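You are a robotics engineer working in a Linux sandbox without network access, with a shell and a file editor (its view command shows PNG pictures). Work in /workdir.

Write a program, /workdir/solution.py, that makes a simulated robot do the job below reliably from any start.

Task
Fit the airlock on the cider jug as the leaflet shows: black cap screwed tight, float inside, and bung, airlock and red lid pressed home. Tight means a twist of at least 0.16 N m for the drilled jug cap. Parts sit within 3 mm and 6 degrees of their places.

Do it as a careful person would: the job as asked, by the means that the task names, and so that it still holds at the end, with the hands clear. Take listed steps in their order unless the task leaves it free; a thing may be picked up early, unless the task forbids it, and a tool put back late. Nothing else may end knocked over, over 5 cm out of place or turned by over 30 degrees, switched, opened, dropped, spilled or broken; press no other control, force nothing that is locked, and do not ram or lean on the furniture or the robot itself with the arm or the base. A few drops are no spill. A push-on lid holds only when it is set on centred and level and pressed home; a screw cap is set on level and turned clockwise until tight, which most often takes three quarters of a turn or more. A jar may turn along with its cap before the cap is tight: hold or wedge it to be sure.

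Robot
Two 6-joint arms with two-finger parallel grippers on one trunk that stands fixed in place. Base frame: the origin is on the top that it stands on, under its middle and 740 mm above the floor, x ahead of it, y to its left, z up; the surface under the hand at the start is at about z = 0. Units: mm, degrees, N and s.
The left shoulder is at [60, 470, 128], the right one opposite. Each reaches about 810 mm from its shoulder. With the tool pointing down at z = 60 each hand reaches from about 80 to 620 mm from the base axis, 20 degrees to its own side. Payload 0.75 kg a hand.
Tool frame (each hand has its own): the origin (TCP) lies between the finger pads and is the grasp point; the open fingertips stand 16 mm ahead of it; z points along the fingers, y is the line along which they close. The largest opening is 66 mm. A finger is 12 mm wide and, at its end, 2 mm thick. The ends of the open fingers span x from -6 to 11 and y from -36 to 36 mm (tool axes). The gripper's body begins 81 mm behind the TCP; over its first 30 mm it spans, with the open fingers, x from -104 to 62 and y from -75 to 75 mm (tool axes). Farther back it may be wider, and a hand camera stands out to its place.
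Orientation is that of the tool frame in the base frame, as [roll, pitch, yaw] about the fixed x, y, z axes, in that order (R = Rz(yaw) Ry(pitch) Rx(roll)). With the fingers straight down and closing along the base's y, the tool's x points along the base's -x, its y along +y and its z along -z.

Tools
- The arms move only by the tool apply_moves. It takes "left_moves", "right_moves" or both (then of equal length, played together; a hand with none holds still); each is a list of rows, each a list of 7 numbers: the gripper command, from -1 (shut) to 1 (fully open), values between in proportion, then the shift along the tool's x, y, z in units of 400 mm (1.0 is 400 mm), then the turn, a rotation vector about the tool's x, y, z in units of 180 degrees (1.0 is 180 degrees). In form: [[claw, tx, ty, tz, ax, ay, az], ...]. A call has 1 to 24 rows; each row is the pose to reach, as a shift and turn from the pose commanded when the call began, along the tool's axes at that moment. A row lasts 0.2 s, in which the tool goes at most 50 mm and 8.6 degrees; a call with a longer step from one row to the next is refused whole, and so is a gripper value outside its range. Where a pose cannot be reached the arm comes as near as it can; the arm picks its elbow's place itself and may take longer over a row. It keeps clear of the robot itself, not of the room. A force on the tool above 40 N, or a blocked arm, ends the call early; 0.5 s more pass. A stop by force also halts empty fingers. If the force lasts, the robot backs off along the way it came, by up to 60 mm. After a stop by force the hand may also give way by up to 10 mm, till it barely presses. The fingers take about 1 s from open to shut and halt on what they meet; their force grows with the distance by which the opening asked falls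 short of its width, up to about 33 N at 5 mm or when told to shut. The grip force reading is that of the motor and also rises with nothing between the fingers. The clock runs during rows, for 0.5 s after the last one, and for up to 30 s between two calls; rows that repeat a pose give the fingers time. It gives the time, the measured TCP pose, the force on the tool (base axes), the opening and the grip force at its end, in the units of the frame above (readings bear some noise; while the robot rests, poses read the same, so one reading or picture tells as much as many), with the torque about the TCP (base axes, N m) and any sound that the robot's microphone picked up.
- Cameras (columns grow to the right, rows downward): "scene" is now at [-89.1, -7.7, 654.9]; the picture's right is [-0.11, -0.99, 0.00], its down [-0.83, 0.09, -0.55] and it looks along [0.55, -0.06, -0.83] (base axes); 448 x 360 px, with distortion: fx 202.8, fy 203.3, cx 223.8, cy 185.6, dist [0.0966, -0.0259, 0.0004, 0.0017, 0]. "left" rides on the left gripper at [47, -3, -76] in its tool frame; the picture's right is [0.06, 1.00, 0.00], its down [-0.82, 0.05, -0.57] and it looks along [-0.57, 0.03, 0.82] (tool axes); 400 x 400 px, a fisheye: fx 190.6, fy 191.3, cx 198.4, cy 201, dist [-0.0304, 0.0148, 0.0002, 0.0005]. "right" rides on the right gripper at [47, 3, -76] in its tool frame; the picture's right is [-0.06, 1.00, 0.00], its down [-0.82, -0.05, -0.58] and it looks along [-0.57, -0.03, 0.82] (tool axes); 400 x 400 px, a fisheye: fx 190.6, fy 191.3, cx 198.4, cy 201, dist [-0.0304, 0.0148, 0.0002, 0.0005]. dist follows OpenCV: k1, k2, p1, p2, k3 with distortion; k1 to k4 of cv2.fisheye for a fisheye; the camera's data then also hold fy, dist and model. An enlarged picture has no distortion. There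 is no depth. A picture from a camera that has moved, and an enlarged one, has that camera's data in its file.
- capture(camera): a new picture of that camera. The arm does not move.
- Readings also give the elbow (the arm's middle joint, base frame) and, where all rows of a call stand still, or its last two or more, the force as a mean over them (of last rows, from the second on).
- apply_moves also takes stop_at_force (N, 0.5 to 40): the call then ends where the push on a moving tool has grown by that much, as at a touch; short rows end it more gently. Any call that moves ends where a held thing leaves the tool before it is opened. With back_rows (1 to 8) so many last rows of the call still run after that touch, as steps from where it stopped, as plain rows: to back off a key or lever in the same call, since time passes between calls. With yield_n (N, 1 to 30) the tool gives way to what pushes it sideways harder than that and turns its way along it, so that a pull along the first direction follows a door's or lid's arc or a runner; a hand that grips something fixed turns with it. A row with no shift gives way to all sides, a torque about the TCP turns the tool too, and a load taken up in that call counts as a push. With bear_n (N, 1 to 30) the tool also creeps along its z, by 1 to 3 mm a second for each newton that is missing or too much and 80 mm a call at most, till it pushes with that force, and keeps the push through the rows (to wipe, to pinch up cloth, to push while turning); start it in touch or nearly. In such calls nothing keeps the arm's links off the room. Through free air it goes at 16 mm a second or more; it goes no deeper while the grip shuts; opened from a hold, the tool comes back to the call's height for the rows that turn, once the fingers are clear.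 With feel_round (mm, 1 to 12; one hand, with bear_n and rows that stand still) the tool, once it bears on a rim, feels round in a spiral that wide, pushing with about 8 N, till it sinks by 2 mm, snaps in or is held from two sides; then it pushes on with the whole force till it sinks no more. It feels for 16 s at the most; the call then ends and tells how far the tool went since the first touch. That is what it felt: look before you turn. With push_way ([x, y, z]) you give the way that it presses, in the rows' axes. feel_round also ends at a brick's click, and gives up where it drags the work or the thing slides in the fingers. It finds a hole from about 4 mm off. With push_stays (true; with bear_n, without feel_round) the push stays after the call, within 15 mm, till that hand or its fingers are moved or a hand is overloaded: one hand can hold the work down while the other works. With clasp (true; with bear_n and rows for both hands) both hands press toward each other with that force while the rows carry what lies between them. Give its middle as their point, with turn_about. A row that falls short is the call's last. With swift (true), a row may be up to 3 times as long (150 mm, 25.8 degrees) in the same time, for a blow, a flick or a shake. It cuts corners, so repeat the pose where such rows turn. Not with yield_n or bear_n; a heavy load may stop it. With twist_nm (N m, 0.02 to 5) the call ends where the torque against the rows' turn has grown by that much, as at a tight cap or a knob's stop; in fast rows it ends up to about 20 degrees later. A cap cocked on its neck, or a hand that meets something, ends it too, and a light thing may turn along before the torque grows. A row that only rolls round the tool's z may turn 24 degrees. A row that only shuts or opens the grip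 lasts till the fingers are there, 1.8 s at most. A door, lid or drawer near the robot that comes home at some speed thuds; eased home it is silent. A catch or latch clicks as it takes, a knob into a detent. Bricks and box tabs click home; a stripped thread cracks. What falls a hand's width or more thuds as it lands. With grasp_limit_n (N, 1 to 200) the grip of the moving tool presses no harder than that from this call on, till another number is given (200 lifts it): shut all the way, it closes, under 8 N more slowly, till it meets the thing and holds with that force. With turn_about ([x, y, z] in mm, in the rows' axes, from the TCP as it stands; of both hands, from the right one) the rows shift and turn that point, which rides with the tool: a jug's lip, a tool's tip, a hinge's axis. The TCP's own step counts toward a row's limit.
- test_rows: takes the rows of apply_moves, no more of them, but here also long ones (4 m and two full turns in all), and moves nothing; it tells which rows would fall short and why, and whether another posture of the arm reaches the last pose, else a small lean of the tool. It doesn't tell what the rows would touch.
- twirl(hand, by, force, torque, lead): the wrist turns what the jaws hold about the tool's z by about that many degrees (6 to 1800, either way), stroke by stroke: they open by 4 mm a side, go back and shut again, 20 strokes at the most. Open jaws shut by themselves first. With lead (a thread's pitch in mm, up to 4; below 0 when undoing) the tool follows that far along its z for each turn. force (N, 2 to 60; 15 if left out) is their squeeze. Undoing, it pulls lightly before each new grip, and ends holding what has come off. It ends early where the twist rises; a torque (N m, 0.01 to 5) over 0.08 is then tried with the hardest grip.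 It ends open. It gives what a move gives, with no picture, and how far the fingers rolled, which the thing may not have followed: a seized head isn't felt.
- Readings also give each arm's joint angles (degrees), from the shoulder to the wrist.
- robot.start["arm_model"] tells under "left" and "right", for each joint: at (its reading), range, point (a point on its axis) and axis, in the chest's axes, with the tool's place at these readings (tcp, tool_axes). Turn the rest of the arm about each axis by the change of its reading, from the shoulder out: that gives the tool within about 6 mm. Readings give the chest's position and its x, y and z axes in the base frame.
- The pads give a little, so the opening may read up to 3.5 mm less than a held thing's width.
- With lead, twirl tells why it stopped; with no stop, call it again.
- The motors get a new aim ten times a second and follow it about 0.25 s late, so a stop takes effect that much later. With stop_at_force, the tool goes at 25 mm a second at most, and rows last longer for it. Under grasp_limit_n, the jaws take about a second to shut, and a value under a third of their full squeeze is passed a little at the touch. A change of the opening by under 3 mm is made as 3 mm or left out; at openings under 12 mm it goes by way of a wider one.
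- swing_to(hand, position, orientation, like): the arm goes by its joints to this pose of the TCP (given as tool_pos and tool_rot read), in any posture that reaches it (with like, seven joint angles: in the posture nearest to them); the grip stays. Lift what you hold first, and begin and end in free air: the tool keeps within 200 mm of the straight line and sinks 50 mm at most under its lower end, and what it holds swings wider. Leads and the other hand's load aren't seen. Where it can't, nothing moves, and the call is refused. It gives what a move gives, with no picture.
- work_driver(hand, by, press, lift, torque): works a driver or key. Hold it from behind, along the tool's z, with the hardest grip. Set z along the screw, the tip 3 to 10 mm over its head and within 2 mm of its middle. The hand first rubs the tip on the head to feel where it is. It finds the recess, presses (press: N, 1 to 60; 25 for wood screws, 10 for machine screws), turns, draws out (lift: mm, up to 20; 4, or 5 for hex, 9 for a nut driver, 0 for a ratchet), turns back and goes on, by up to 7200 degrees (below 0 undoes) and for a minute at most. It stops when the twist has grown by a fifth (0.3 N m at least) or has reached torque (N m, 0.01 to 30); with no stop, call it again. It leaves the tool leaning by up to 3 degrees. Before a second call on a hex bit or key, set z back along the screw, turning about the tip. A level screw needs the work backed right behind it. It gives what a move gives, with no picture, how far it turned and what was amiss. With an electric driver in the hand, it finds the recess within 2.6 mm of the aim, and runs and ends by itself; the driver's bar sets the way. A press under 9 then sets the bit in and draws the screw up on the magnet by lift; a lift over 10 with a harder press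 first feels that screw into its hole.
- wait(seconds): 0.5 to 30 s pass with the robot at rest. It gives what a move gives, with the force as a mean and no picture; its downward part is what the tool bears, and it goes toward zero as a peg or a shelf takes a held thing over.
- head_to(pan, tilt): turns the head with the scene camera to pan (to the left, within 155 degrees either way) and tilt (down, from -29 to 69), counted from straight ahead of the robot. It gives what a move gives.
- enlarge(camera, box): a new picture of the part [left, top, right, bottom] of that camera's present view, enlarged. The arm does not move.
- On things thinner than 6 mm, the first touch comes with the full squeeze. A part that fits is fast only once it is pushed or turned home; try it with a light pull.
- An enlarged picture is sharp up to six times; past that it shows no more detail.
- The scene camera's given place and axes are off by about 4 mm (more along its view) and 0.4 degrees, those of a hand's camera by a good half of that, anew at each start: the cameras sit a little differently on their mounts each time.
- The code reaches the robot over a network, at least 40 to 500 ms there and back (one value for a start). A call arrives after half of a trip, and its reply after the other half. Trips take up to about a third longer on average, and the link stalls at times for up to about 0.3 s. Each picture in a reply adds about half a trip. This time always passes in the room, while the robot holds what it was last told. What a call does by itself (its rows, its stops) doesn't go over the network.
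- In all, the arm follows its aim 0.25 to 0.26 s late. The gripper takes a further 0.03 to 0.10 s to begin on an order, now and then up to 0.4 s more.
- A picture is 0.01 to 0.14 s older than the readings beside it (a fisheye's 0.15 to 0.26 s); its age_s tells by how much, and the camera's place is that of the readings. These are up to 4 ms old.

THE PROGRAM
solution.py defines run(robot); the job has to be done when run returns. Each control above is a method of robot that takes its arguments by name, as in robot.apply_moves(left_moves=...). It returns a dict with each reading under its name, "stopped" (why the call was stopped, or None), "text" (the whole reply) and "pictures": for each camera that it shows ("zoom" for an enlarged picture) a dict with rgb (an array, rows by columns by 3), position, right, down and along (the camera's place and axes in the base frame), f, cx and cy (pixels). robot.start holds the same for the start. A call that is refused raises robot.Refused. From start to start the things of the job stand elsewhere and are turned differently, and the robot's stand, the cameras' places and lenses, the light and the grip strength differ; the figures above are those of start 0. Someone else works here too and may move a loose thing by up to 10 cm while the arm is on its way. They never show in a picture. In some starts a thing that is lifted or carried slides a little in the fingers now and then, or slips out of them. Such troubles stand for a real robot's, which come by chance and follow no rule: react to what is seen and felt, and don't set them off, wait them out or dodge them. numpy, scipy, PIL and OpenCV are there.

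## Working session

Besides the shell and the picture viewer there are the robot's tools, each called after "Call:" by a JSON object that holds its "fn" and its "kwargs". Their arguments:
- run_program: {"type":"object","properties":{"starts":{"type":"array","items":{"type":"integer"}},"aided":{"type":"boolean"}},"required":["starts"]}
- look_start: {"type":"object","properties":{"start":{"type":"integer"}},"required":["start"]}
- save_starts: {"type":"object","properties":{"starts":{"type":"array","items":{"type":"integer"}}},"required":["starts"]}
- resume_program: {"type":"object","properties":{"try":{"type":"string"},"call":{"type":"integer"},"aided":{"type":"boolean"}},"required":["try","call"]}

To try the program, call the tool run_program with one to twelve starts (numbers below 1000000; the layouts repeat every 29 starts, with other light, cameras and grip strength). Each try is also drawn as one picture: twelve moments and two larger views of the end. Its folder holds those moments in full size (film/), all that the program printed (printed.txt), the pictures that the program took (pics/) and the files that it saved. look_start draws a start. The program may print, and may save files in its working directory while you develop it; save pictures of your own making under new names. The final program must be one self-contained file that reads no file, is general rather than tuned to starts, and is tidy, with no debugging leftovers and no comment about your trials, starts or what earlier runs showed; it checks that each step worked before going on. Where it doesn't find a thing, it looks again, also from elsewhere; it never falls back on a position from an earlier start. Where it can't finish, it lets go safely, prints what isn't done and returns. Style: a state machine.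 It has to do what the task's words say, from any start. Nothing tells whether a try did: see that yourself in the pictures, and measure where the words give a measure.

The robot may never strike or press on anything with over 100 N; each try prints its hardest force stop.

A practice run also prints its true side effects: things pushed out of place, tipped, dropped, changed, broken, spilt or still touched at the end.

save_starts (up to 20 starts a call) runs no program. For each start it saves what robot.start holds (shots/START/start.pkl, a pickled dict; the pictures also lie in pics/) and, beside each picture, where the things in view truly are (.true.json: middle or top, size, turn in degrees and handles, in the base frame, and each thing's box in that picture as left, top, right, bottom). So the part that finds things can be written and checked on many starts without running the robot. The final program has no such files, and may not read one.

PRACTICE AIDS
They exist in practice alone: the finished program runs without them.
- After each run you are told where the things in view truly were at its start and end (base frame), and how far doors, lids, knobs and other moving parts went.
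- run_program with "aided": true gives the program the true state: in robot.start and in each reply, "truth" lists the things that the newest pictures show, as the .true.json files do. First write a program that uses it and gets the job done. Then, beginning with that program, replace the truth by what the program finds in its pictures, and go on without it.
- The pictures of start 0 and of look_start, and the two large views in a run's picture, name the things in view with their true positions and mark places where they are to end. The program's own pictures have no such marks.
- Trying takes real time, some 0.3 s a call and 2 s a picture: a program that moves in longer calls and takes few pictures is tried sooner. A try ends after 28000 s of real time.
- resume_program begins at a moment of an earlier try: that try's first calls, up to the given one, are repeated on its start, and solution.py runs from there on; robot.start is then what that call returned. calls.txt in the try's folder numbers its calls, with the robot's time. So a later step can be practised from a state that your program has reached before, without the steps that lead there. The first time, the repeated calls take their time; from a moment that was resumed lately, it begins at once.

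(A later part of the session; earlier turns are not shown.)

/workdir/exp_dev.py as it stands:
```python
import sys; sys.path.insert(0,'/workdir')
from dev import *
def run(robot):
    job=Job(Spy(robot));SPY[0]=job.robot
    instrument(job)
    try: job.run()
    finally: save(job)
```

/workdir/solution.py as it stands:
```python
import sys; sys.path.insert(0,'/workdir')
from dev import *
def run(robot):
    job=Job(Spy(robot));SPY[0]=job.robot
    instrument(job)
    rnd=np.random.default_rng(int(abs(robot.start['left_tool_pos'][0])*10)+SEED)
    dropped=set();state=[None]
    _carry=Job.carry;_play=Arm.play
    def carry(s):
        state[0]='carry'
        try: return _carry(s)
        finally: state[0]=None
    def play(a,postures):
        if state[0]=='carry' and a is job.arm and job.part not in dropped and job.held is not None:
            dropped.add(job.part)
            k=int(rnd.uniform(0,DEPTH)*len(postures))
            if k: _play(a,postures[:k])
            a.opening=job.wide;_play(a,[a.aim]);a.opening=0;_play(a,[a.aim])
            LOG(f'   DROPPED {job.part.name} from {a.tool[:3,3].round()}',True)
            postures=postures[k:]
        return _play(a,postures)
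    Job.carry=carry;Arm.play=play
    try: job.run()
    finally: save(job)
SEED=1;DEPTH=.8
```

```bash
cd /workdir && sed -n 480,900p airlock.py
```

```text
        """One short move that aims the true tool at a goal, with the joints' dead band taken up."""
        wanted = self.solve(goal) - self.joints
        if np.abs(wanted).max() > 60 or np.any(np.abs(self.joints + wanted - LIMITS.mean(0)) > np.ptp(LIMITS, axis=0) / 2 + 6):
            raise Trouble('the place is out of reach')
        way = np.sign(wanted) * (np.abs(wanted) > .08)
        start = self.aim + way * np.maximum(way * (command_for(self.joints, way) - self.aim), 0)
        if not self.play(paced([start, start + wanted], 15)):
            raise Trouble('the hand was stopped')

    def settle(self, goal, within=.8):
        """Steer until the tool is near a goal or meets something. Where the joints stick and jump, less near will do."""
        for slack in (0, 0, 0, 1.2, 1.2, 2, 2, 3):
            self.steer(goal)
            if norm((self.tool - goal)[:3, 3]) < within + slack or self.force[2] > 16:
                break

    def rise(self, height):
        """Go straight up, or as nearly so as the joints' ranges let."""
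        goal = self.solve(raised(self.tool, height))
        self.steer(self.tool_at(goal.clip(LIMITS[0] - 5, LIMITS[1] + 2), self.errors))

    def set_opening(self, opening):
        if opening != self.opening:
            self.opening = opening
            self.play([self.aim])

    def confirm_aim(self):
        """After a stop, or at the start, the command is only roughly known: set it outright."""
        if not self.aim_known:
            tool = self.tool_at(self.aim, np.zeros(9))
            self.read(self.robot.swing_to(
                hand=self.side, position=tool[:3, 3].tolist(), like=self.reply[f'{self.side}_joint angles'],
                orientation=Rotation.from_matrix(tool[:3, :3]).as_euler('xyz', degrees=True).tolist()))
            self.aim_known = True

    def giving(self, force):
        """How far the soft joints give under a force on the tool."""
        tools = forward(self.joints + np.r_[np.zeros((1, 6)), .01 * np.eye(6)])[0][:, :3, 3]
        return (tools[1:] - tools[0]) / np.radians(.01) / 1000 @ force / STIFFNESS

    def push(self, force):
        """One step toward pushing straight down with a force: no sideways push, which would tip the jug."""
        missing = force * UP - self.force
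        missing = np.clip(missing - np.clip(missing, -1, 1) * [1.5, 1.5, 0], -9, 9) * [.6, .6, .9]
        aim = self.aim - self.giving(missing)
        self.play([(self.aim + aim) / 2, aim])

    def ease(self, force=0):
        """Stay in place, and push down with no more than a force."""
        self.play(paced([self.aim, command_for(self.joints) - self.giving(force * UP)], 15))

    # seeing

    def zoom(self, box):
        picture = self.robot.enlarge(camera=self.side, box=[int(edge) for edge in box])['pictures']['zoom']
        self.reading = camera_of(picture) @ inv(self.given_mount)
        return picture

    def measure_mount(self):
        """Find how the camera sits on the hand from where it shows the fingertips."""
        picture, fingers = self.zoom([120, 120, 280, 280]), fingertips(self.gap)
        view, camera = View(picture, self.given_mount), pose(self.given_mount[:3, 3])

        def model(numbers):
            return [(fingers, camera @ pose(numbers[:3], turn(numbers[3:])) @ inv(camera))]

        shifts = grid(*[span(7, 1)] * 3)
        start = [*shifts[view.scan(fingers, pose(), shifts, 1).argmax()], 0, 0, 0]
        numbers, (quality,) = view.align(model, [2.5, 2.5, 2.5, .25, .25, .25], start)
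        if quality > .5:
            self.mount = inv(model(numbers)[0][1]) @ self.given_mount

    def look(self, shape, where, margin):
        """A close view of a shape, with `margin` mm round it."""
        mount = self.given_mount if self.mount is None else self.mount
        whole = View(self.robot.start['pictures'][self.side], self.tool @ mount)
        return View(self.zoom(frame_round(whole, shape, where, margin)), self.tool @ mount)

    def learn(self, seen, expected, height):
        """Refine the arm's errors from a thing seen at one pose that should be at another.

        Gives the thing's pose as it is seen with the refined errors.
        """
        joints, in_hand = self.joints, inv(self.tool) @ seen

        def miss(errors):
            off = self.tool_at(joints, errors) @ in_hand - expected
            return np.r_[off[:3, 3] + height * off[:3, 2], np.degrees(off[:3, 2])]

        residual, noise = miss(self.errors), np.diag([4., 4, 2, 1, 1, 1]) ** 2
        slope = np.column_stack([(miss(self.errors + .01 * e) - residual) / .01 for e in np.eye(9)])
        self.doubt += np.eye(9) * .1 ** 2
        spread = slope @ self.doubt @ slope.T + noise
        surprise = np.maximum(residual ** 2 / np.diag(spread) / 4, 1)
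        gain = self.doubt @ slope.T @ inv(spread + np.diag(np.diag(spread) * (surprise ** 2 - 1)))
        self.errors = self.errors - gain @ residual
        self.doubt = self.doubt - gain @ slope @ self.doubt
        return self.tool @ in_hand


def frame_round(view, shape, where, margin):
    """The box of a fisheye's view whose enlargement holds a shape with `margin` mm round it."""
    rings = np.concatenate([about('z', span(180, 30)) @ [r, 0, z] for z, r in shape.outer])
    points = put(inv(view.camera) @ where, rings)
    depths = points[:, 2:].clip(20)
    low = ((points[:, :2] - margin) / depths).min(0).clip(-1.25, .8)
    high = ((points[:, :2] + margin) / depths).max(0).clip(low + .2, 1.25)
    return view.pixels(put(view.camera, 100 * np.c_[[low, high], [1, 1]])).ravel()


# ---------------------------------------------------------------- the room

# Upright cylinders (x, y, radius, top): the camera's post and the feet of the arms.
ROBOT = [(0, 0, 38, 800), (60, 470, 95, 30), (60, -470, 95, 30), (60, 470, 55, 170), (60, -470, 55, 170)]
UNSEEN = [(700, 0, 560, 265)]    # stands in for everything until the table has been looked at
MARGIN = 35.                     # kept from everything on the way


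def cylinders_of(thing, where):
    if thing is JUG:
        return [(*where[:2, 3], 64, 212), (*where[:2, 3], 22, 232)]
    if thing is BLOCK:
        return [(*where[:2, 3], 37, 26), *[(x, y, 11, 26) for x, y, _ in put(where, grid([-26, 26], [-26, 26], [0]))]]
    heights = np.arange(thing.shape.top - 6, 0, -12)
    radii = np.interp(heights, *thing.shape.outer.T)
    rise = 6 * abs(where[2, 2]) + radii * np.sqrt(max(0, 1 - where[2, 2] ** 2))
    points = put(where, heights[:, None] * UP)
    return np.c_[points[:, :2], radii, points[:, 2] + rise].tolist()


def balls_of(part, held):
    heights = np.arange(6, part.shape.top, 20)
    return np.c_[put(held, heights[:, None] * UP), np.interp(heights, *part.shape.outer.T)].tolist()


def gaps(points, cylinders):
    """The distance from each point to the nearest cylinder."""
    x, y, radius, top = np.transpose(cylinders)
    aside, above = np.hypot(points[..., :1] - x, points[..., 1:2] - y) - radius, points[..., 2:] - top
    return (np.hypot(aside.clip(0), above.clip(0)) + np.maximum(aside, above).clip(None, 0)).min(-1)


def clearance(arm, joints, cylinders, opening, load=()):
    """The least distance of the arm from the cylinders and the table, which the fingers may come near."""
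    centres, radii = arm.balls(joints, opening, load)
    over_table = centres[..., 2] + 18 * (np.arange(len(radii)) < 8)
    return (np.minimum(gaps(centres, cylinders), over_table) - radii).min(-1)


def awkwardness(arm, tools, rise, cylinders, opening):
    """The cost of reaching tool poses from `rise` mm above them; endless where it can't be done."""
    low, high = arm.solve(tools), arm.solve(raised(tools, rise))
    cost = np.maximum(strain(low), strain(high)) + np.where(np.abs(high - low).max(-1) > 45, np.inf, 0)
    cost += .1 * (low[..., 3] / 90) ** 2
    able = np.isfinite(cost)
    room = np.minimum(*[clearance(arm, joints[able], cylinders, opening) for joints in (low, high)])
    cost[able] += np.where(room < 2, np.inf, (np.maximum(20 - room, 0) / 12) ** 2)
    return cost


def route(arm, goal, cylinders, load=()):
    """Postures from the arm's aim to a goal that keep the margin as well as may be."""
    random = np.random.default_rng(0)
    opening = max(arm.opening, arm.gap)
    best = np.linspace(arm.aim, goal, 4)
    for spread in (0, 40, 25, 15, 8, 4):
        paths = np.tile(best, (60 if spread else 1, 1, 1))
        paths[1:, 1:3] += random.normal(size=(len(paths) - 1, 2, 6)).cumsum(1) * [.6, .6, .8, .5, .5, .3] * spread
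        paths[:, 1:3] = paths[:, 1:3].clip(*LIMITS)
        samples = np.concatenate([np.linspace(paths[:, i], paths[:, i + 1], 10, axis=1) for i in range(3)], 1)
        room = clearance(arm, samples, cylinders, opening, load)
        tips = forward(samples)[0][..., :3, 3]
        lengths = norm(np.diff(tips, axis=1), axis=-1) + 2 * np.abs(np.diff(samples, axis=1)).max(-1)
        costs = (lengths * (1 + (np.maximum(MARGIN - room[:, 1:], 0) / 8) ** 2)).sum(1)
        best, room = paths[costs.argmin()], room[costs.argmin()]
        if not spread and room.min() > MARGIN:
            break
    if room.min() < min(room[0], room[-1], 15) - 8:
        raise Trouble('there is no clear way')
    return best


# ---------------------------------------------------------------- the survey of the table

CELL = 2.
XS, YS = np.arange(-120, 641, CELL), np.arange(-580, 581, CELL)


def stitched(tiles):
    """One view from enlarged pictures that were taken from one pose."""
    f = np.mean([tile['f'] for tile in tiles])
    corners = np.array([(np.array(corner) - [tile['cx'], tile['cy']]) * f / tile['f']
                        for tile in tiles for corner in ((0, 0), tile['rgb'].shape[1::-1])])
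    (left, top), (width, height) = corners.min(0), np.ptp(corners, axis=0).astype(int)
    rgb = np.zeros((height, width, 3), np.uint8)
    for tile in tiles:
        scale = f / tile['f']
        warp = np.array([[scale, 0, -left - scale * tile['cx']], [0, scale, -top - scale * tile['cy']]])
        cv2.warpAffine(tile['rgb'], warp, (int(width), int(height)), rgb, cv2.INTER_LINEAR, cv2.BORDER_TRANSPARENT)
    return View(dict(rgb=rgb, f=f, cx=-left, cy=-top), camera_of(tiles[0]))


def ramp(values, low, high):
    return np.clip((values - low) / (high - low), 0, 1)


def mean_over(image, width):
    return cv2.blur(image, (int(width / CELL) | 1,) * 2)


def mean_round(image, inner, outer):
    return (mean_over(image, outer) * outer ** 2 - mean_over(image, inner) * inner ** 2) / (outer ** 2 - inner ** 2)


def resting(thing, spot, tilt, yaw):
    """The pose of a thing that rests on the table with its middle over a spot."""
    rotation, shape = about('z', yaw) @ about('y', tilt), thing.shape
    return pose([*spot[:2], shape.radius if tilt == 90 else shape.middle] - rotation[:, 2] * shape.middle, rotation)


def stances(thing, tilts):
    """The tilts and yaws at which a thing can rest."""
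    return [(tilt, yaw) for tilt in tilts for yaw in range(0, 360 if tilt == 90 else 90 if thing is BLOCK else 1, 15)]


def stance_of(where):
    """The tilt and yaw of the resting pose that is nearest to a pose."""
    x, y, z = where[:3, 2]
    return (90, np.degrees(np.arctan2(y, x))) if abs(z) < .7 else (0 if z > 0 else 180, 0)


def middle_of(thing, where):
    return put(where, thing.shape.middle * UP)[0]


class Map:
    """The table from above as a view shows it, with colours told by how they differ from the wood's."""

    def __init__(self, view):
        self.view = view
        self.cells = grid(XS, YS, [0]).reshape(len(XS), len(YS), 3)
        pixels = view.pixels(self.cells)
        shown = view.shows(pixels)
        tone = np.log(view.sample(view.rgb, pixels) + np.float32(10))
        wooden = shown & (tone[..., 0] - tone[..., 2] > .15)
        tone -= np.median(tone[wooden], 0) if wooden.any() else 0
        light, blue, red = tone.mean(2), tone[..., 2] - tone[..., 0], tone[..., 0] - tone[..., 1]
        self.colours = {name: likeness * shown for name, likeness in dict(
            wood=(1 - ramp(np.abs(blue), .2, .35)) * (1 - ramp(np.abs(red), .15, .25)) * ramp(light, -.8, -.5),
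            pale=ramp(blue, .2, .38) * ramp(light, -.3, 0),
            dark=ramp(-light, .4, .7) * ramp(blue, -.3, 0),
            hole=ramp(-light, .5, 1.1),
            uneven=ramp(np.abs(light - mean_over(light, 30)), .06, .2),
            red=ramp(red, .5, .7),
            amber=ramp(red, .12, .25) * (1 - ramp(red, .5, .7)) * ramp(-light, .25, .5)).items()}
        self.taken = np.zeros(shown.shape, np.uint8)   # cells that a known thing hides
        self.covers = []

    def behind(self, points):
        """The columns and rows of the cells that points hide, and how much larger things look there."""
        eye = self.view.eye
        stretch = eye[2] / np.maximum(eye[2] - points[:, 2:], 30)
        return (((eye + (points - eye) * stretch)[:, :2] - [XS[0], YS[0]]) / CELL)[:, ::-1], stretch[:, 0]

    def hidden_by(self, shape, where, margin):
        """The cells that a shape hides, with `margin` mm round it."""
        heights, hidden = np.linspace(0, shape.top, 30), np.zeros_like(self.taken)
        cells, stretches = self.behind(put(where, heights[:, None] * UP))
        for cell, radius in zip(cells.astype(int).tolist(), (np.interp(heights, *shape.outer.T) + margin) * stretches / CELL):
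            cv2.circle(hidden, cell, int(radius), 1, -1)
        return hidden

    def take(self, thing, where):
        """Note a thing, so that it isn't mistaken for another."""
        shape = Shape([(0, 46), (26, 46)], []) if thing is BLOCK else thing.shape
        self.covers += [] if thing is BLOCK else [(shape, where)]
        self.taken |= self.hidden_by(shape, where, 2)

    def spots(self, colour, width, height):
        """The likeliest places of a patch of colour that has wood round it, each with its likelihood."""
        patch, eye = self.colours[colour] * (1 - self.taken), self.view.eye
        wood = mean_round(np.maximum(self.colours['wood'], self.taken), 1.5 * width + 16, 1.5 * width + 50)
        score = (mean_over(patch, width) - mean_round(patch, 1.5 * width, 2.5 * width)) * ramp(wood, .2, .7)
        for _ in range(8):
            row, column = np.unravel_index(score.argmax(), score.shape)
            if score[row, column] > .15:
                yield score[row, column], eye + (self.cells[row, column] - eye) * (1 - height / eye[2])
            cv2.circle(score, (int(column), int(row)), int((width + 10) / CELL), 0, -1)

    def fits(self, thing, spot, tilt):
        """Resting poses near a spot, each with the share of the thing's outline that lies on edges."""
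        view, reach = self.view.cropped(spot, 2.2 * thing.mark[1] + 50), 6 + thing.mark[1] / 3
        shifts, yaws = grid(span(reach, reach / 8), span(reach, reach / 8), [0]), np.array(stances(thing, [tilt]))[:, 1]
        scores = np.array([view.scan(thing.shape, resting(thing, spot, tilt, yaw), shifts, reach / 8, self.covers)
                           for yaw in yaws])
        for best in np.argsort(-scores.max(1))[:4]:
            yaw, near = yaws[best], spot + shifts[scores[best].argmax()]

            def model(numbers):
                return [(thing.shape, resting(thing, near[:2] + numbers[:2], tilt, yaw + numbers[2]))]

            numbers, (quality,) = view.align(model, [6, 6, 8], covers=self.covers, widths=(3, 2, 1.5, 1, 1))
            yield model(numbers)[0][1], quality

    def looks(self, thing, where):
        """A score for a pose: the thing's colour should fill it, and a part should have wood round it."""
        axis = self.behind(put(where, np.linspace(.1, .9, 12)[:, None] * thing.shape.top * UP))[0]
        score = .3 * View.sample(self.colours[thing.mark[0]].astype(np.float32), axis[None]).mean()
        if thing in PARTS:
            ring = self.hidden_by(thing.shape, where, 16) > self.hidden_by(thing.shape, where, 5)
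            score -= 1.5 * max(0, .8 - np.maximum(self.colours['wood'], self.taken)[ring].sum() / (ring.sum() + 1))
        return score

    def find(self, thing, tilt, doubted):
        """The pose of a thing that rests on the table at a tilt, away from the doubted spots; or None."""
        best, found = 1.1 if thing in PARTS else .8, None
        for likelihood, spot in self.spots(*thing.mark):
            for where, quality in self.fits(thing, spot, tilt):
                score = quality * (quality > .45) + .4 * likelihood + self.looks(thing, where)
                if score > best and all(norm(middle_of(thing, where) - other) > 18 for other in doubted):
                    best, found = score, where
            if best > 1.25:
                break
        return found

    def gained(self, colour, earlier, spot, reach):
        """How fully a colour has newly come to fill some patch near a spot, since an earlier map."""
        new = self.colours[colour] - cv2.dilate(earlier.colours[colour], np.ones((9, 9)))
        return mean_over(new.clip(0), 40)[norm(self.cells - spot, axis=-1) < reach].max()

    def clutter(self):
        """Cylinders for the large things at the back of the table, which rise steeply from their near edge."""
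        known = cv2.dilate(self.taken, np.ones((15, 15)))
        foreign = (mean_over((1 - self.colours['wood']) * (1 - known), 40) > .6).astype(np.uint8) * (XS[:, None] > 280)
        foreign |= known & cv2.morphologyEx(foreign, cv2.MORPH_CLOSE, np.ones((3, 111)))
        depth = (foreign.cumsum(0) * foreign * CELL)[::-1][::15, ::20]
        cells = self.cells[::-1][::15, ::20]
        return [(x, y, 28, min(265, 80 + 2.8 * deep)) for (x, y, _), deep in zip(cells[depth > 0], depth[depth > 0]) if deep < 150]


# ---------------------------------------------------------------- the job

HOVER = 55.                       # how far over a part the hand first looks at it
SPINS = np.arange(0., 360., 10.)  # the turns about its axis at which a standing part can be taken
ROLLS = np.r_[-14:15:7, 166:195:7]   # and a lying one
RELAY = 2.5                       # the cost of setting a part down on its way
TWIST = .28                       # N m more than a free cap takes: it is tight with room to spare
PRESS = 33.                       # N: seats any push fit, and stays under the arm's overload stop
SETBACKS = 10                     # for one part, before the job is given up
SHIFT = 100.                      # how far someone else may move a thing
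CORNER = np.array([8.6, 0, 16])   # the fingertips' lower corner, in the tool frame


# The tool's pose in the part's frame, the fingers' opening, and where the part is set down on its way, if anywhere.
Way = namedtuple('Way', 'cost arm grip opening stopover', defaults=[None])


def tool_rotation(pitch):
    """The fingers lean from straight down toward +x, with the camera on the lower side."""
    return about('y', -pitch) @ np.diag([-1., 1., -1.])


def standing_grip(low, pitch):
    """The tool's pose in the frame of a standing part: the axis runs through the fingers' lower corner at `low`."""
    rotation = tool_rotation(pitch)
    corner, tip = rotation @ CORNER, rotation @ (CORNER - [5 * max(0, 1 - pitch / 45), 0, 0])
    return pose([-tip[0], 0, low - corner[2]], rotation)


def lying_grip(waist, pitch):
    """The tool's pose in the frame of a lying part: the fingertips reach 9 mm past its axis."""
    rotation = tool_rotation(pitch)
    return pose(waist * UP - rotation @ [3, 0, 7], rotation)


def grips_for(part, tilt):
    """The grips for a part that rests at a tilt, each with a cost."""
    if tilt == 90:
        return [(((pitch - 62) / 30) ** 2, lying_grip(part.waist, pitch)) for pitch in (55, 62, 70, 80, 90)]
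    frame, low = (part.shape.flip, part.shape.top - part.waist) if tilt else (pose(), part.low)
    return [(((pitch - 40) / 25) ** 2, frame @ standing_grip(low, pitch)) for pitch in (0, 15, *range(25, 56, 5))]


def spare_grips(part):
    """Grips from either end that only serve to take a lying part out of a tight place."""
    return [(float(waist != part.waist), grip)
            for waist in [part.waist] + [44, 84] * (part is AIRLOCK) for pitch in (55, 70, 90)
            for grip in (lying_grip(waist, pitch), part.shape.flip @ lying_grip(part.shape.top - waist, pitch))]


def unspun(grip):
    """A grip, spun about the part's axis so that the fingers close along the part's y."""
    return spin(np.degrees(np.arctan2(grip[0, 1], grip[1, 1]))) @ grip


def settled(part, seen):
    """The resting pose that is nearest to a part's pose as it is seen."""
    where = resting(part, middle_of(part, seen), *stance_of(seen))
    return raised(where, (middle_of(part, seen) - middle_of(part, where))[2])


class Job:
    """The state machine. Each state is a method that gives the name of the next one."""

    def __init__(self, robot):
        self.robot = robot
        self.arms = [Arm(robot, side) for side in ('left', 'right')]
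        self.arm = self.arms[0]     # the one at work
        self.where = {}             # the pose of each thing on the table, as last seen
        self.surveyed = {}          # the same, as the survey found it
        self.doubted = []           # spots where the survey saw the part, but the hand could not
        self.clutter = UNSEEN
        self.table = None           # the survey's map, as long as it can be trusted
        self.done = []              # the parts that are fitted
        self.setbacks = 0
        self.way = None             # the plan for the part
        self.held = None            # the held part's pose in the tool frame
        self.askew = False          # it has slid so far that this pose can't be trusted
        self.goal = None            # the pose that the held part is brought to
        self.on_jug = False         # the part is set on the jug
        self.fast = False           # and it was felt or heard to go home
```

```bash
cd /workdir && sed -n 900,1410p airlock.py
```

```text
        self.fast = False           # and it was felt or heard to go home
        self.loose = 0              # the push fits on the jug that are not home
        self.proud = 0              # how far the part stands over its seat
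        self.viewpoint = None       # the tool's pose by the jug from which the seat was measured
        self.level = 0              # the height of the jug's foot, as seen from there
        self.twists = []            # the twist after each step of screwing

    def run(self):
        state = 'survey'
        while state:
            try:
                state = getattr(self, state)()
            except (Trouble, self.robot.Refused, ValueError, cv2.error) as trouble:
                print(f'{state}: {trouble}')
                self.setbacks += 1
                state = 'back_off' if self.setbacks <= SETBACKS + 3 else None
            if state == 'survey' and self.setbacks > SETBACKS:
                state = 'finish' if self.held is None else 'stop_over'
        missing = [part.name for part in PARTS if part not in self.done]
        print(f'Not fitted: {", ".join(missing)}.' if missing else 'The airlock is fitted.')

    # what is known

    @property
    def part(self):
        return PARTS[min(len(self.done), len(PARTS) - 1)]

    @property
    def width(self):
        return 2 * self.part.shape.radius

    @property
    def wide(self):
        """The opening with which the fingers go round the part."""
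        return min(self.width + 20, WIDEST)

    @property
    def clear(self):
        """How far the hand rises from its grip to be clear of the part."""
        return self.part.shape.top - self.part.low + 15

    @property
    def stack(self):
        """The parts that are on the jug."""
        return self.done + [self.part] * self.on_jug

    def seat(self, part):
        return raised(self.where[JUG], part.seat)

    def obstacles(self, *without):
        things = [*self.where.items(), *[(part, self.seat(part)) for part in self.stack]]
        return ROBOT + self.clutter + [c for thing, where in things if thing not in without for c in cylinders_of(thing, where)]

    def gripping(self):
        return self.held is not None and .55 * self.width < self.arm.gap < self.width + 4

    def over_goal(self, height):
        """The tool pose that holds the part straight over its goal."""
        return raised(self.goal, height) @ inv(self.held)

    def height(self):
        """How far the held part is over its goal."""
        return (self.arm.tool @ self.held - self.goal)[2, 3]

    def listen(self):
        """Keep count of the loose push fits: each snaps as it goes home, and pops if it comes out again."""
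        for arm in self.arms:
            self.loose += arm.heard.count('pop') - arm.heard.count('snap')
            arm.heard = ''
        return self.loose

    def note_off_jug(self):
        self.on_jug, self.fast, self.loose = False, False, max(self.listen() - 1, 0)

    # moving

    def by_jug(self, arm, postures):
        """Whether postures take the arm where the jug could stand after someone has moved it."""
        x, y, _ = self.where[JUG][:3, 3]
        return clearance(arm, postures, [(x, y, JUG.shape.radius + SHIFT, JUG.shape.top)], arm.gap) < 10

    def travel(self, arm, goal):
        """Move along a clear way. Beside the jug, go in short legs and see before each that it is still there."""
        load = balls_of(self.part, self.held) if self.held is not None and arm is self.arm else ()
        postures = paced(route(arm, goal, self.obstacles(), load), 36)
        halts = np.flatnonzero(self.by_jug(arm, postures))[::2] if self.table else []
        for number, leg in enumerate(np.split(postures, halts)):
            if number and self.jug_has_moved():
                raise Trouble('the jug has been moved')
            if not arm.play(leg):
                raise Trouble('the hand was stopped on its way')
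        arm.confirm_aim()

    def park(self, arm):
        goal = np.array([np.sign(arm.shoulder[1]) * 30, -35, 95, 0, 105, 0])
        if np.abs(arm.aim - goal).max() > 3:
            self.travel(arm, goal)

    def hover(self, tool):
        """Bring the working hand to a pose, with the other one out of the way."""
        for arm in self.arms:
            if arm is not self.arm:
                self.park(arm)
        self.travel(self.arm, command_for(self.arm.solve(tool)))

    def lower(self, deepest):
        """Let the held part down in small steps until something bears it."""
        owed = 0
        while owed < 3.5 and self.height() > deepest:
            before = self.height()
            self.arm.steer(self.over_goal(before - 2))
            owed = max(0, owed + 1.7 - (before - self.height()))

    def bear_down(self):
        """Push ever harder, until all has snapped home or the fingers slide. Tells whether it took the full force."""
        arm, at_full_force = self.arm, 0
        for _ in range(12):
            if self.listen() <= 0 or at_full_force == 3 or self.height() < -4:
                break
            arm.push(PRESS)
            at_full_force += arm.force[2] > PRESS - 3
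        arm.ease(6)
        return at_full_force == 3

    def grasp(self):
        self.arm.set_opening(0)
        if not self.gripping():
            raise Trouble(f'the fingers have missed the {self.part.name}')

    def let_go(self):
        self.arm.set_opening(self.wide)
        self.held, self.askew = None, False
        self.arm.rise(self.clear)

    # seeing

    def views(self):
        """Views of the table: from the head, and then from the hands, for what the jug hides."""
        for pan, tilt in ((0, 56), (20, 64), (-20, 64)):
            self.robot.head_to(pan=pan, tilt=tilt)
            boxes = [[left, top, left + 140, top + 112] for left in (24, 154, 284) for top in (92, 196)]
            view = stitched([self.robot.enlarge(camera='scene', box=box)['pictures']['zoom'] for box in boxes])
            yield view
            for arm in self.arms if JUG in self.where and pan == 0 else ():
                jug = self.where[JUG][:3, 3]
                spot = jug + 140 * unit((jug - view.eye) * [1, 1, 0])
                tools = np.array([pose(spot + height * UP) @ spin(SPINS) @ pose([back, 0, 0], tool_rotation(0))
                                  for height, back in grid([200, 280], [-120, -40, 40])]).reshape(-1, 4, 4)
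                cameras = (tools @ arm.given_mount)[:, :3, 3]
                costs = awkwardness(arm, tools, 0, self.obstacles(), WIDEST) + (cameras - spot) @ unit(jug - spot) / 100
                if np.isfinite(costs.min()):
                    self.travel(arm, command_for(arm.solve(tools[costs.argmin()])))
                    view_from_hand = arm.look(FLOAT.shape, pose(spot), 150)
                    self.park(arm)
                    yield view_from_hand

    def search(self, table, things, found):
        """Find in a map what earlier ones did not show: first as each thing last rested, then toppled."""
        for thing in things:
            last = stance_of(self.where[thing])[0] if thing in self.where else thing.rests[0]
            doubted = self.doubted if thing is self.part else []
            for tilt in sorted(thing.rests, key=lambda tilt: tilt != last):
                if thing not in found and (where := table.find(thing, tilt, doubted)) is not None:
                    found[thing] = self.where[thing] = self.surveyed[thing] = where
            if thing in found:
                table.take(thing, found[thing])
            for part in self.stack if thing is JUG and JUG in found else ():
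                table.take(part, self.seat(part))

    def jug_has_moved(self):
        picture = self.robot.capture(camera='scene')['pictures']['scene']
        table = Map(View(picture, camera_of(picture)))
        behind = self.surveyed[JUG][:3, 3] + .2 * (self.surveyed[JUG][:3, 3] - table.view.eye) * [1, 1, 0]
        return table.gained('amber', self.table, behind, 200) > .7

    def sight(self, thing, shape, guess, reach, others=()):
        """Where the working hand sees a thing that should be near a guess, or else near one of the others."""
        arm, load, box = self.arm, self.part.shape, (reach, reach, .7 * reach)
        view = arm.look(shape, guess, reach)
        covers = [] if self.held is None else [(load, load.swollen(arm.tool @ self.held, 1.5))]
        seen, quality = view.locate(shape, guess, box, .7 + np.sqrt(np.diag(arm.doubt)[3:5].max()), covers)
        if others:
            seen, quality = view.likeliest(shape, (seen, quality), others, box)
        if quality < (.58 if others else .5):
            raise Trouble(f'the {thing.name} is not where it was')
        return seen

    def sight_part(self, reach, tilts=()):
        """Find the part on the table; it may have come to rest at one of the tilts."""
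        part = self.part
        others = [resting(part, middle_of(part, self.where[part]), *stance) for stance in stances(part, tilts)]
        seen = self.sight(part, part.shape, self.where[part], reach, others)
        expected = resting(part, middle_of(part, self.surveyed[part]), *stance_of(seen))
        self.where[part] = settled(part, self.arm.learn(seen, expected, part.shape.middle))

    def sight_jug(self, reach):
        """Find the jug by the topmost thing on it, and aim at the part's seat."""
        top = [JUG, *[part for part in self.done if part is not FLOAT]][-1]
        seen = self.sight(top, IN_STACK[top], self.seat(top), reach)
        seen = self.arm.learn(seen, raised(self.surveyed[JUG], top.seat), top.shape.top)
        self.where[JUG] = pose(put(seen, top.shape.top * UP)[0] - (top.seat + top.shape.top) * UP)
        self.goal[:3, 3] = self.seat(self.part)[:3, 3]

    def sight_fitted(self, reach):
        """Find the part that has been set on the jug. Gives its tilt."""
        part = self.part
        seen = self.sight(part, IN_STACK[part], raised(self.seat(part), self.proud), reach)
        x, y, z = put(seen, part.shape.top * UP)[0]
        self.proud = z - part.shape.top - part.seat - self.level
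        self.where[JUG] = pose([x, y, self.level])
        return angle_between(seen[:3, 2], UP)

    def sight_load(self):
        """Find how the part sits in the fingers; it may have slid or swivelled between the pads."""
        arm, part = self.arm, self.part
        if not self.gripping():
            raise Trouble(f'the {part.name} is not in the fingers')
        view = arm.look(part.shape, arm.tool @ self.held, 12)
        squash = min(.99, (arm.gap + 1.7) / self.width) if part is BUNG else 1
        fits = []
        for reach, swivel in ((6, 0), (12, 0), (9, 15), (9, -15), (9, 30), (9, -30)):
            guess = arm.tool @ pose([3, 0, 9], about('y', swivel)) @ pose([-3, 0, -9]) @ self.held
            seen, quality = view.locate(part.shape, guess, (reach,) * 3, 5, squash=squash)
            fits.append((seen, quality - .1 * (swivel != 0)))
            if quality > .65:
                break
        seen, quality = max(fits, key=lambda fit: fit[1])
        self.askew = quality < .45
        if self.askew:
            raise Trouble(f'the {part.name} sits badly in the fingers')
        self.held = inv(unspun(inv(seen) @ arm.tool))

    # planning

    def easiest(self, arm, where, grip, rise, *without, opening=None):
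        """The least cost of a grip as it is spun round the part at one pose or at each of many, and that grip."""
        grips = spin(ROLLS if stance_of(where.reshape(-1, 4, 4)[0])[0] == 90 else SPINS) @ grip
        costs = awkwardness(arm, where[..., None, :, :] @ grips, rise, self.obstacles(*without), opening or self.wide)
        return costs.min(-1), grips[costs.argmin(-1)]

    def fitting(self, arm, grip):
        """The cost of bringing the part home by a grip, and the tool's pose on the seated part."""
        mouth = raised(self.seat(self.part), max(self.part.entry - 18, 0))
        return self.easiest(arm, mouth, grip, max(45, self.clear), *self.stack, self.part)

    def takings(self, where, grips):
        """The ways to pick the part up; where it is hemmed in, the fingers open less."""
        for arm in self.arms:
            for cost, grip in grips:
                for extra, opening in ((0, self.wide), (.6, self.width + 10)):
                    taking, turned = self.easiest(arm, where, grip, HOVER, self.part, opening=opening)
                    if np.isfinite(taking):
                        yield Way(cost + extra + taking, arm, turned, opening)

    def free_places(self, tilt):
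        """Poses to set the part down at, and the cost of bringing it home from each."""
        part = self.part
        spots = grid(np.arange(150, 451, 50), span(200, 50), [0])
        spots = spots[gaps(spots, self.obstacles(part)) > part.shape.middle + 50]
        places = np.array([resting(part, spot, tilt, yaw) for spot in spots for yaw in range(0, 360 if tilt else 1, 30)])
        costs = [cost + self.fitting(arm, grip)[0] + self.easiest(arm, places, grip, HOVER, part)[0]
                 for arm in self.arms for cost, grip in grips_for(part, tilt)]
        return places, np.min(costs, 0)

    def relay(self, way, places, onward):
        """A way that goes on to the best of the free places."""
        costs = self.easiest(way.arm, places, unspun(way.grip), HOVER, self.part)[0] + onward
        return way._replace(cost=way.cost + costs.min() + RELAY, stopover=places[costs.argmin()])

    # the states

    def survey(self):
        """Find the jug and the parts that are on the table, with the hands out of the way."""
        self.table = None
        for arm in self.arms:
            self.park(arm)
        away = self.done + [self.part] * (self.held is not None or self.on_jug and self.setbacks < 2)
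        wanted = [thing for thing in (JUG, AIRLOCK, CAP, LID, FLOAT, BLOCK, BUNG) if thing not in away]
        found, maps = {}, []
        for view in self.views():
            maps.append(Map(view))
            self.search(maps[-1], wanted, found)
            self.clutter = maps[0].clutter()
            missing = [thing for thing in wanted if thing in (JUG, self.part) and thing not in [*found, *self.stack]]
            if not missing:
                if self.on_jug and self.part in found:
                    self.note_off_jug()
                if len(maps) > 1:
                    self.robot.head_to(pan=0, tilt=56)
                self.table = maps[0]
                return 'plan'
        self.doubted.clear()
        raise Trouble(f'the {missing[0].name} is nowhere to be seen')

    def plan(self):
        """Choose the hand and the grip, and a place to hand the part over if no one hand can bring it home."""
        if self.done == PARTS:
            return 'finish'
        if self.on_jug:
            return {'screw': 'regrip', 'press': 'tamp', 'let_in': 'inspect'}[self.part.fixing]
        if self.held is not None:
            return 'carry'
        if self.part not in self.where:
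            return 'survey'
        where = self.where[self.part]
        tilt = stance_of(where)[0]
        takings = list(self.takings(where, grips_for(self.part, tilt)))
        ways = [way._replace(cost=way.cost + self.fitting(way.arm, way.grip)[0]) for way in takings]
        if min([way.cost for way in ways], default=np.inf) > RELAY:
            if tilt == 90 and not takings:
                takings = self.takings(where, spare_grips(self.part))
            places, onward = self.free_places(min(tilt, 90))
            ways += [self.relay(way, places, onward) for way in takings]
        ways = [way for way in ways if np.isfinite(way.cost)]
        if not ways:
            self.doubted.append(middle_of(self.part, where))
            raise Trouble(f'no hand can bring the {self.part.name} to the jug')
        self.way = min(ways, key=lambda way: way.cost)
        self.arm = self.way.arm
        return 'pick'

    def pick(self):
        arm, part, grip = self.arm, self.part, self.way.grip
        planned = self.where[part]
        arm.opening = WIDEST if arm.mount is None else self.way.opening
        self.hover(raised(planned @ grip, HOVER))
        if arm.mount is None:
            arm.measure_mount()
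        self.doubted.append(middle_of(part, planned))
        self.sight_part(28, part.rests)
        self.doubted.clear()
        if angle_between(planned[:3, 2], self.where[part][:3, 2]) > 15:
            self.setbacks += 1
            return 'plan' if self.setbacks <= SETBACKS else 'back_off'
        arm.set_opening(self.way.opening)
        arm.steer(raised(self.where[part] @ grip, 26))
        self.sight_part(8)
        arm.settle(self.where[part] @ grip)
        self.held = inv(unspun(inv(self.where.pop(part)) @ arm.tool))
        self.grasp()
        arm.rise(HOVER)
        self.sight_load()
        return 'carry' if self.way.stopover is None else 'put_down'

    def stop_over(self):
        """Choose where to set down a part that can't be fitted as it is held."""
        grip = inv(self.held)
        places, onward = self.free_places(90 if angle_between(grip[:3, 2], -UP) > 58 else self.part.rests[0])
        self.way = self.relay(Way(0, self.arm, grip, 0), places, onward.clip(None, 99))
        if not np.isfinite(self.way.cost):
            raise Trouble(f'the {self.part.name} can be brought nowhere as it is held')
        return 'put_down'

    def put_down(self):
        arm, part, place = self.arm, self.part, self.way.stopover
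        self.goal = place @ self.easiest(arm, place, inv(self.held), HOVER)[1] @ self.held
        self.hover(self.over_goal(HOVER))
        if not self.askew:
            self.sight_load()
        arm.settle(self.over_goal(30 if self.askew else 12))
        self.lower(-15)
        arm.ease()
        self.where[part] = settled(part, arm.tool @ self.held)
        self.let_go()
        self.setbacks += 1
        return 'survey'

    def carry(self):
        cost, grip = self.fitting(self.arm, inv(self.held))
        if self.askew or not np.isfinite(cost):
            return 'stop_over'
        self.goal = self.seat(self.part) @ grip @ self.held
        self.hover(self.over_goal(self.part.entry + 30))
        self.sight_load()
        self.sight_jug(22)
        return 'set_on'

    def set_on(self):
        """Centre the part over its seat and let it down; where it meets the rim, try again and a little aside."""
        arm, part = self.arm, self.part
        for aside in ((0, 0), (0, 0), (1.5, 0), (-1.5, 0), (0, 1.5), (0, -1.5)):
            arm.settle(self.over_goal(part.entry + 24), 2)
            self.sight_jug(8)
            arm.settle(self.over_goal(part.entry + 4), .7)
            self.sight_load()
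            self.sight_jug(1.4)
            self.goal[:3, 3] += self.goal[:3, :2] @ aside
            arm.settle(self.over_goal(part.entry + 2), .5)
            self.lower(part.entry - put(inv(self.held), CORNER)[0, 2] + 4 if part is FLOAT else -5)
            if self.height() < part.entry - 3:
                self.viewpoint = inv(self.where[JUG]) @ self.over_goal(max(part.entry + 24, self.clear))
                self.on_jug, self.level, self.twists = True, self.where[JUG][2, 3], []
                self.loose += part.fixing == 'press'
                return part.fixing
            arm.steer(self.over_goal(part.entry + 8))
        raise Trouble(f'the {part.name} does not go in')

    def screw(self):
        """Turn the cap clockwise as far as the arm can, or until it is tight."""
        arm = self.arm
        for angle in range(0, 360, 15):
            caps = pose((arm.tool @ self.held)[:3, 3], about('z', -angle - np.array([0, 5, 10, 15.])) @ self.goal[:3, :3])
            tools = caps @ inv(self.held)
            if self.fast or not np.isfinite(awkwardness(arm, tools[-1:], 25, self.obstacles(CAP), self.wide)[0]):
                break
            postures = arm.solve(tools)
            way = np.clip((postures[-1] - postures[0]) / .5, -1, 1)
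            weight = 5 if len(self.twists) < 24 else 15      # once the thread has caught, weight keeps the jug from turning
            if not arm.play([command_for(posture, way) - arm.giving(weight * UP) for posture in postures[1:]]):
                raise Trouble('the hand was stopped while it turned the cap')
            self.twists.append(arm.torque[2])
            self.fast = np.mean(self.twists[-2:]) > min(np.median(self.twists), .25) + TWIST
        arm.ease()
        self.proud = self.height()
        self.let_go()
        return 'inspect' if self.fast or len(self.twists) > 100 else 'regrip'

    def regrip(self):
        """Take the cap anew, where the longest clockwise stroke begins."""
        arm, strokes = self.arm, []
        for pitch in range(0, 61, 10):
            grips = spin(SPINS) @ standing_grip(CAP.low, pitch)
            costs = awkwardness(arm, self.seat(CAP) @ grips, 35, self.obstacles(CAP), self.wide)
            lengths = [np.argmin(np.r_[np.roll(costs[::-1], k + 1) < 2.2, False]) for k in range(len(SPINS))]
            strokes.append((max(lengths), grips[np.argmax(lengths)]))
        length, grip = max(strokes, key=lambda stroke: stroke[0])
        if length < 3:
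            raise Trouble('the hand has no room to turn the cap')
        self.reach_for(grip, self.wide, 0)
        self.grasp()
        return 'screw'

    def reach_for(self, grip, opening, over):
        """Bring the fingers to a grip on the part that is on the jug, or `over` mm above that."""
        arm = self.arm
        arm.opening = opening
        self.hover(raised(self.seat(self.part) @ grip, self.proud + self.clear + 3))
        self.sight_fitted(12)
        self.goal = self.seat(self.part)
        arm.settle(raised(self.goal @ grip, self.proud + over))
        self.held = inv(arm.tool) @ raised(self.goal, self.proud) if not over else inv(grip)

    def press(self):
        """Press the part home. It is let go only if it is in deep enough to stay."""
        self.bear_down()
        self.proud = max(self.height(), 0)
        if self.listen() > 0 and self.proud > self.part.entry / 2:
            self.note_off_jug()
            raise Trouble(f'the {self.part.name} does not go in')
        self.let_go()
        self.fast = self.listen() <= 0
        return 'inspect' if self.fast else 'tamp'

    def tamp(self):
        """Press the part home with the fingertips on its top, where they can't slide."""
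        arm, part = self.arm, self.part
        ways = [self.easiest(arm, self.seat(part), standing_grip(part.shape.top, pitch), self.clear, *self.stack)
                for pitch in range(0, 51, 10)]
        cost, grip = min(ways, key=lambda way: way[0])
        if not np.isfinite(cost):
            raise Trouble(f'the top of the {part.name} is out of reach')
        self.reach_for(grip, .7 * self.width, 5)
        self.loose = max(self.listen(), 1)
        self.lower(-12)
        self.goal = arm.tool @ self.held
        if self.bear_down():
            self.loose = 0
        self.held, self.fast = None, self.listen() <= 0
        arm.rise(20)
        return 'inspect'

    def let_in(self):
        self.fast, self.proud = True, 0
        self.let_go()
        return 'inspect'

    def inspect(self):
        """Look at the part from where its seat was measured, or a little higher: it has to sit low and level."""
        part = self.part
        self.arm.opening = self.wide
        self.hover(raised(self.where[JUG] @ self.viewpoint, 8 * (self.setbacks % 3)))
        if part is FLOAT:
            self.sight_jug(10)
            self.level = self.where[JUG][2, 3]
        tilt = self.sight_fitted(5 if part is FLOAT else 10)
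        if not self.fast or self.proud > 4.5 or tilt > 6:
            raise Trouble(f'the {part.name} is not home')
        self.done.append(part)
        self.on_jug, self.fast, self.setbacks = False, False, 0
        return 'plan'

    def back_off(self):
        """After a setback: get clear, keeping a part that is carried, and look at everything anew."""
        arm = self.arm
        arm.ease()
        if self.on_jug or not self.gripping():
            arm.set_opening(self.wide if arm.gap > 2 else 0)     # shut fingers could catch a part from within
            self.held, self.askew = None, False
        arm.rise(self.clear)
        for _ in range(5):
            if JUG in self.where and self.by_jug(arm, arm.joints):
                arm.rise(50)
        return 'survey'

    def finish(self):
        for arm in self.arms:
            self.park(arm)


def run(robot):
    Job(robot).run()
```

```bash
cd /workdir && cp exp_dev.py solution.py && cat rep.sh && cat q1.py
```

```text
for d in runs/$1*; do echo "== $d"; grep -h -E "^> (press|let_in|tamp|stop_over|put_down)|heard|^   proud|TROUBLE|MOVED|twists|stopped" $d/log.txt | sed -E 's/ q \[[^]]*\]//; s/ F \[[^]]*\]//; s/ t[0-9]+ gap [0-9.]+//; s/!! call [0-9]+ //; s/  +/ /g' | awk '/twists/{last=$0;next} {if(last){print last;last=""} print}' | cut -c1-100 | tr '\n' ';' | cut -c1-${2:-1300}; echo; done
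import glob,re,collections,sys
import numpy as np
Q=collections.defaultdict(list);S=collections.defaultdict(list)
for f in [g for p in sys.argv[1:] for g in glob.glob(f'runs/{p}*/log.txt')]:
    st=None;k=0
    for l in open(f):
        if l.startswith('>'): st=l.split()[1];part=l.split()[2];k=0
        m=re.match(r'   fit#\d+ c\d+ (.*) q=([\d.]+) shift \[(.*?)\]',l)
        if m:
            key=(m[1],st,part,min(k,3) if st in('pick','set_on') else '')
            Q[key].append(float(m[2]));S[key].append(np.linalg.norm(np.array(m[3].split(),float)));k+=1
for k in sorted(Q,key=str): print(k,len(Q[k]),np.round(np.percentile(Q[k],[0,10,50,100]),2),np.round(np.percentile(S[k],[50,90,100]),1))
```

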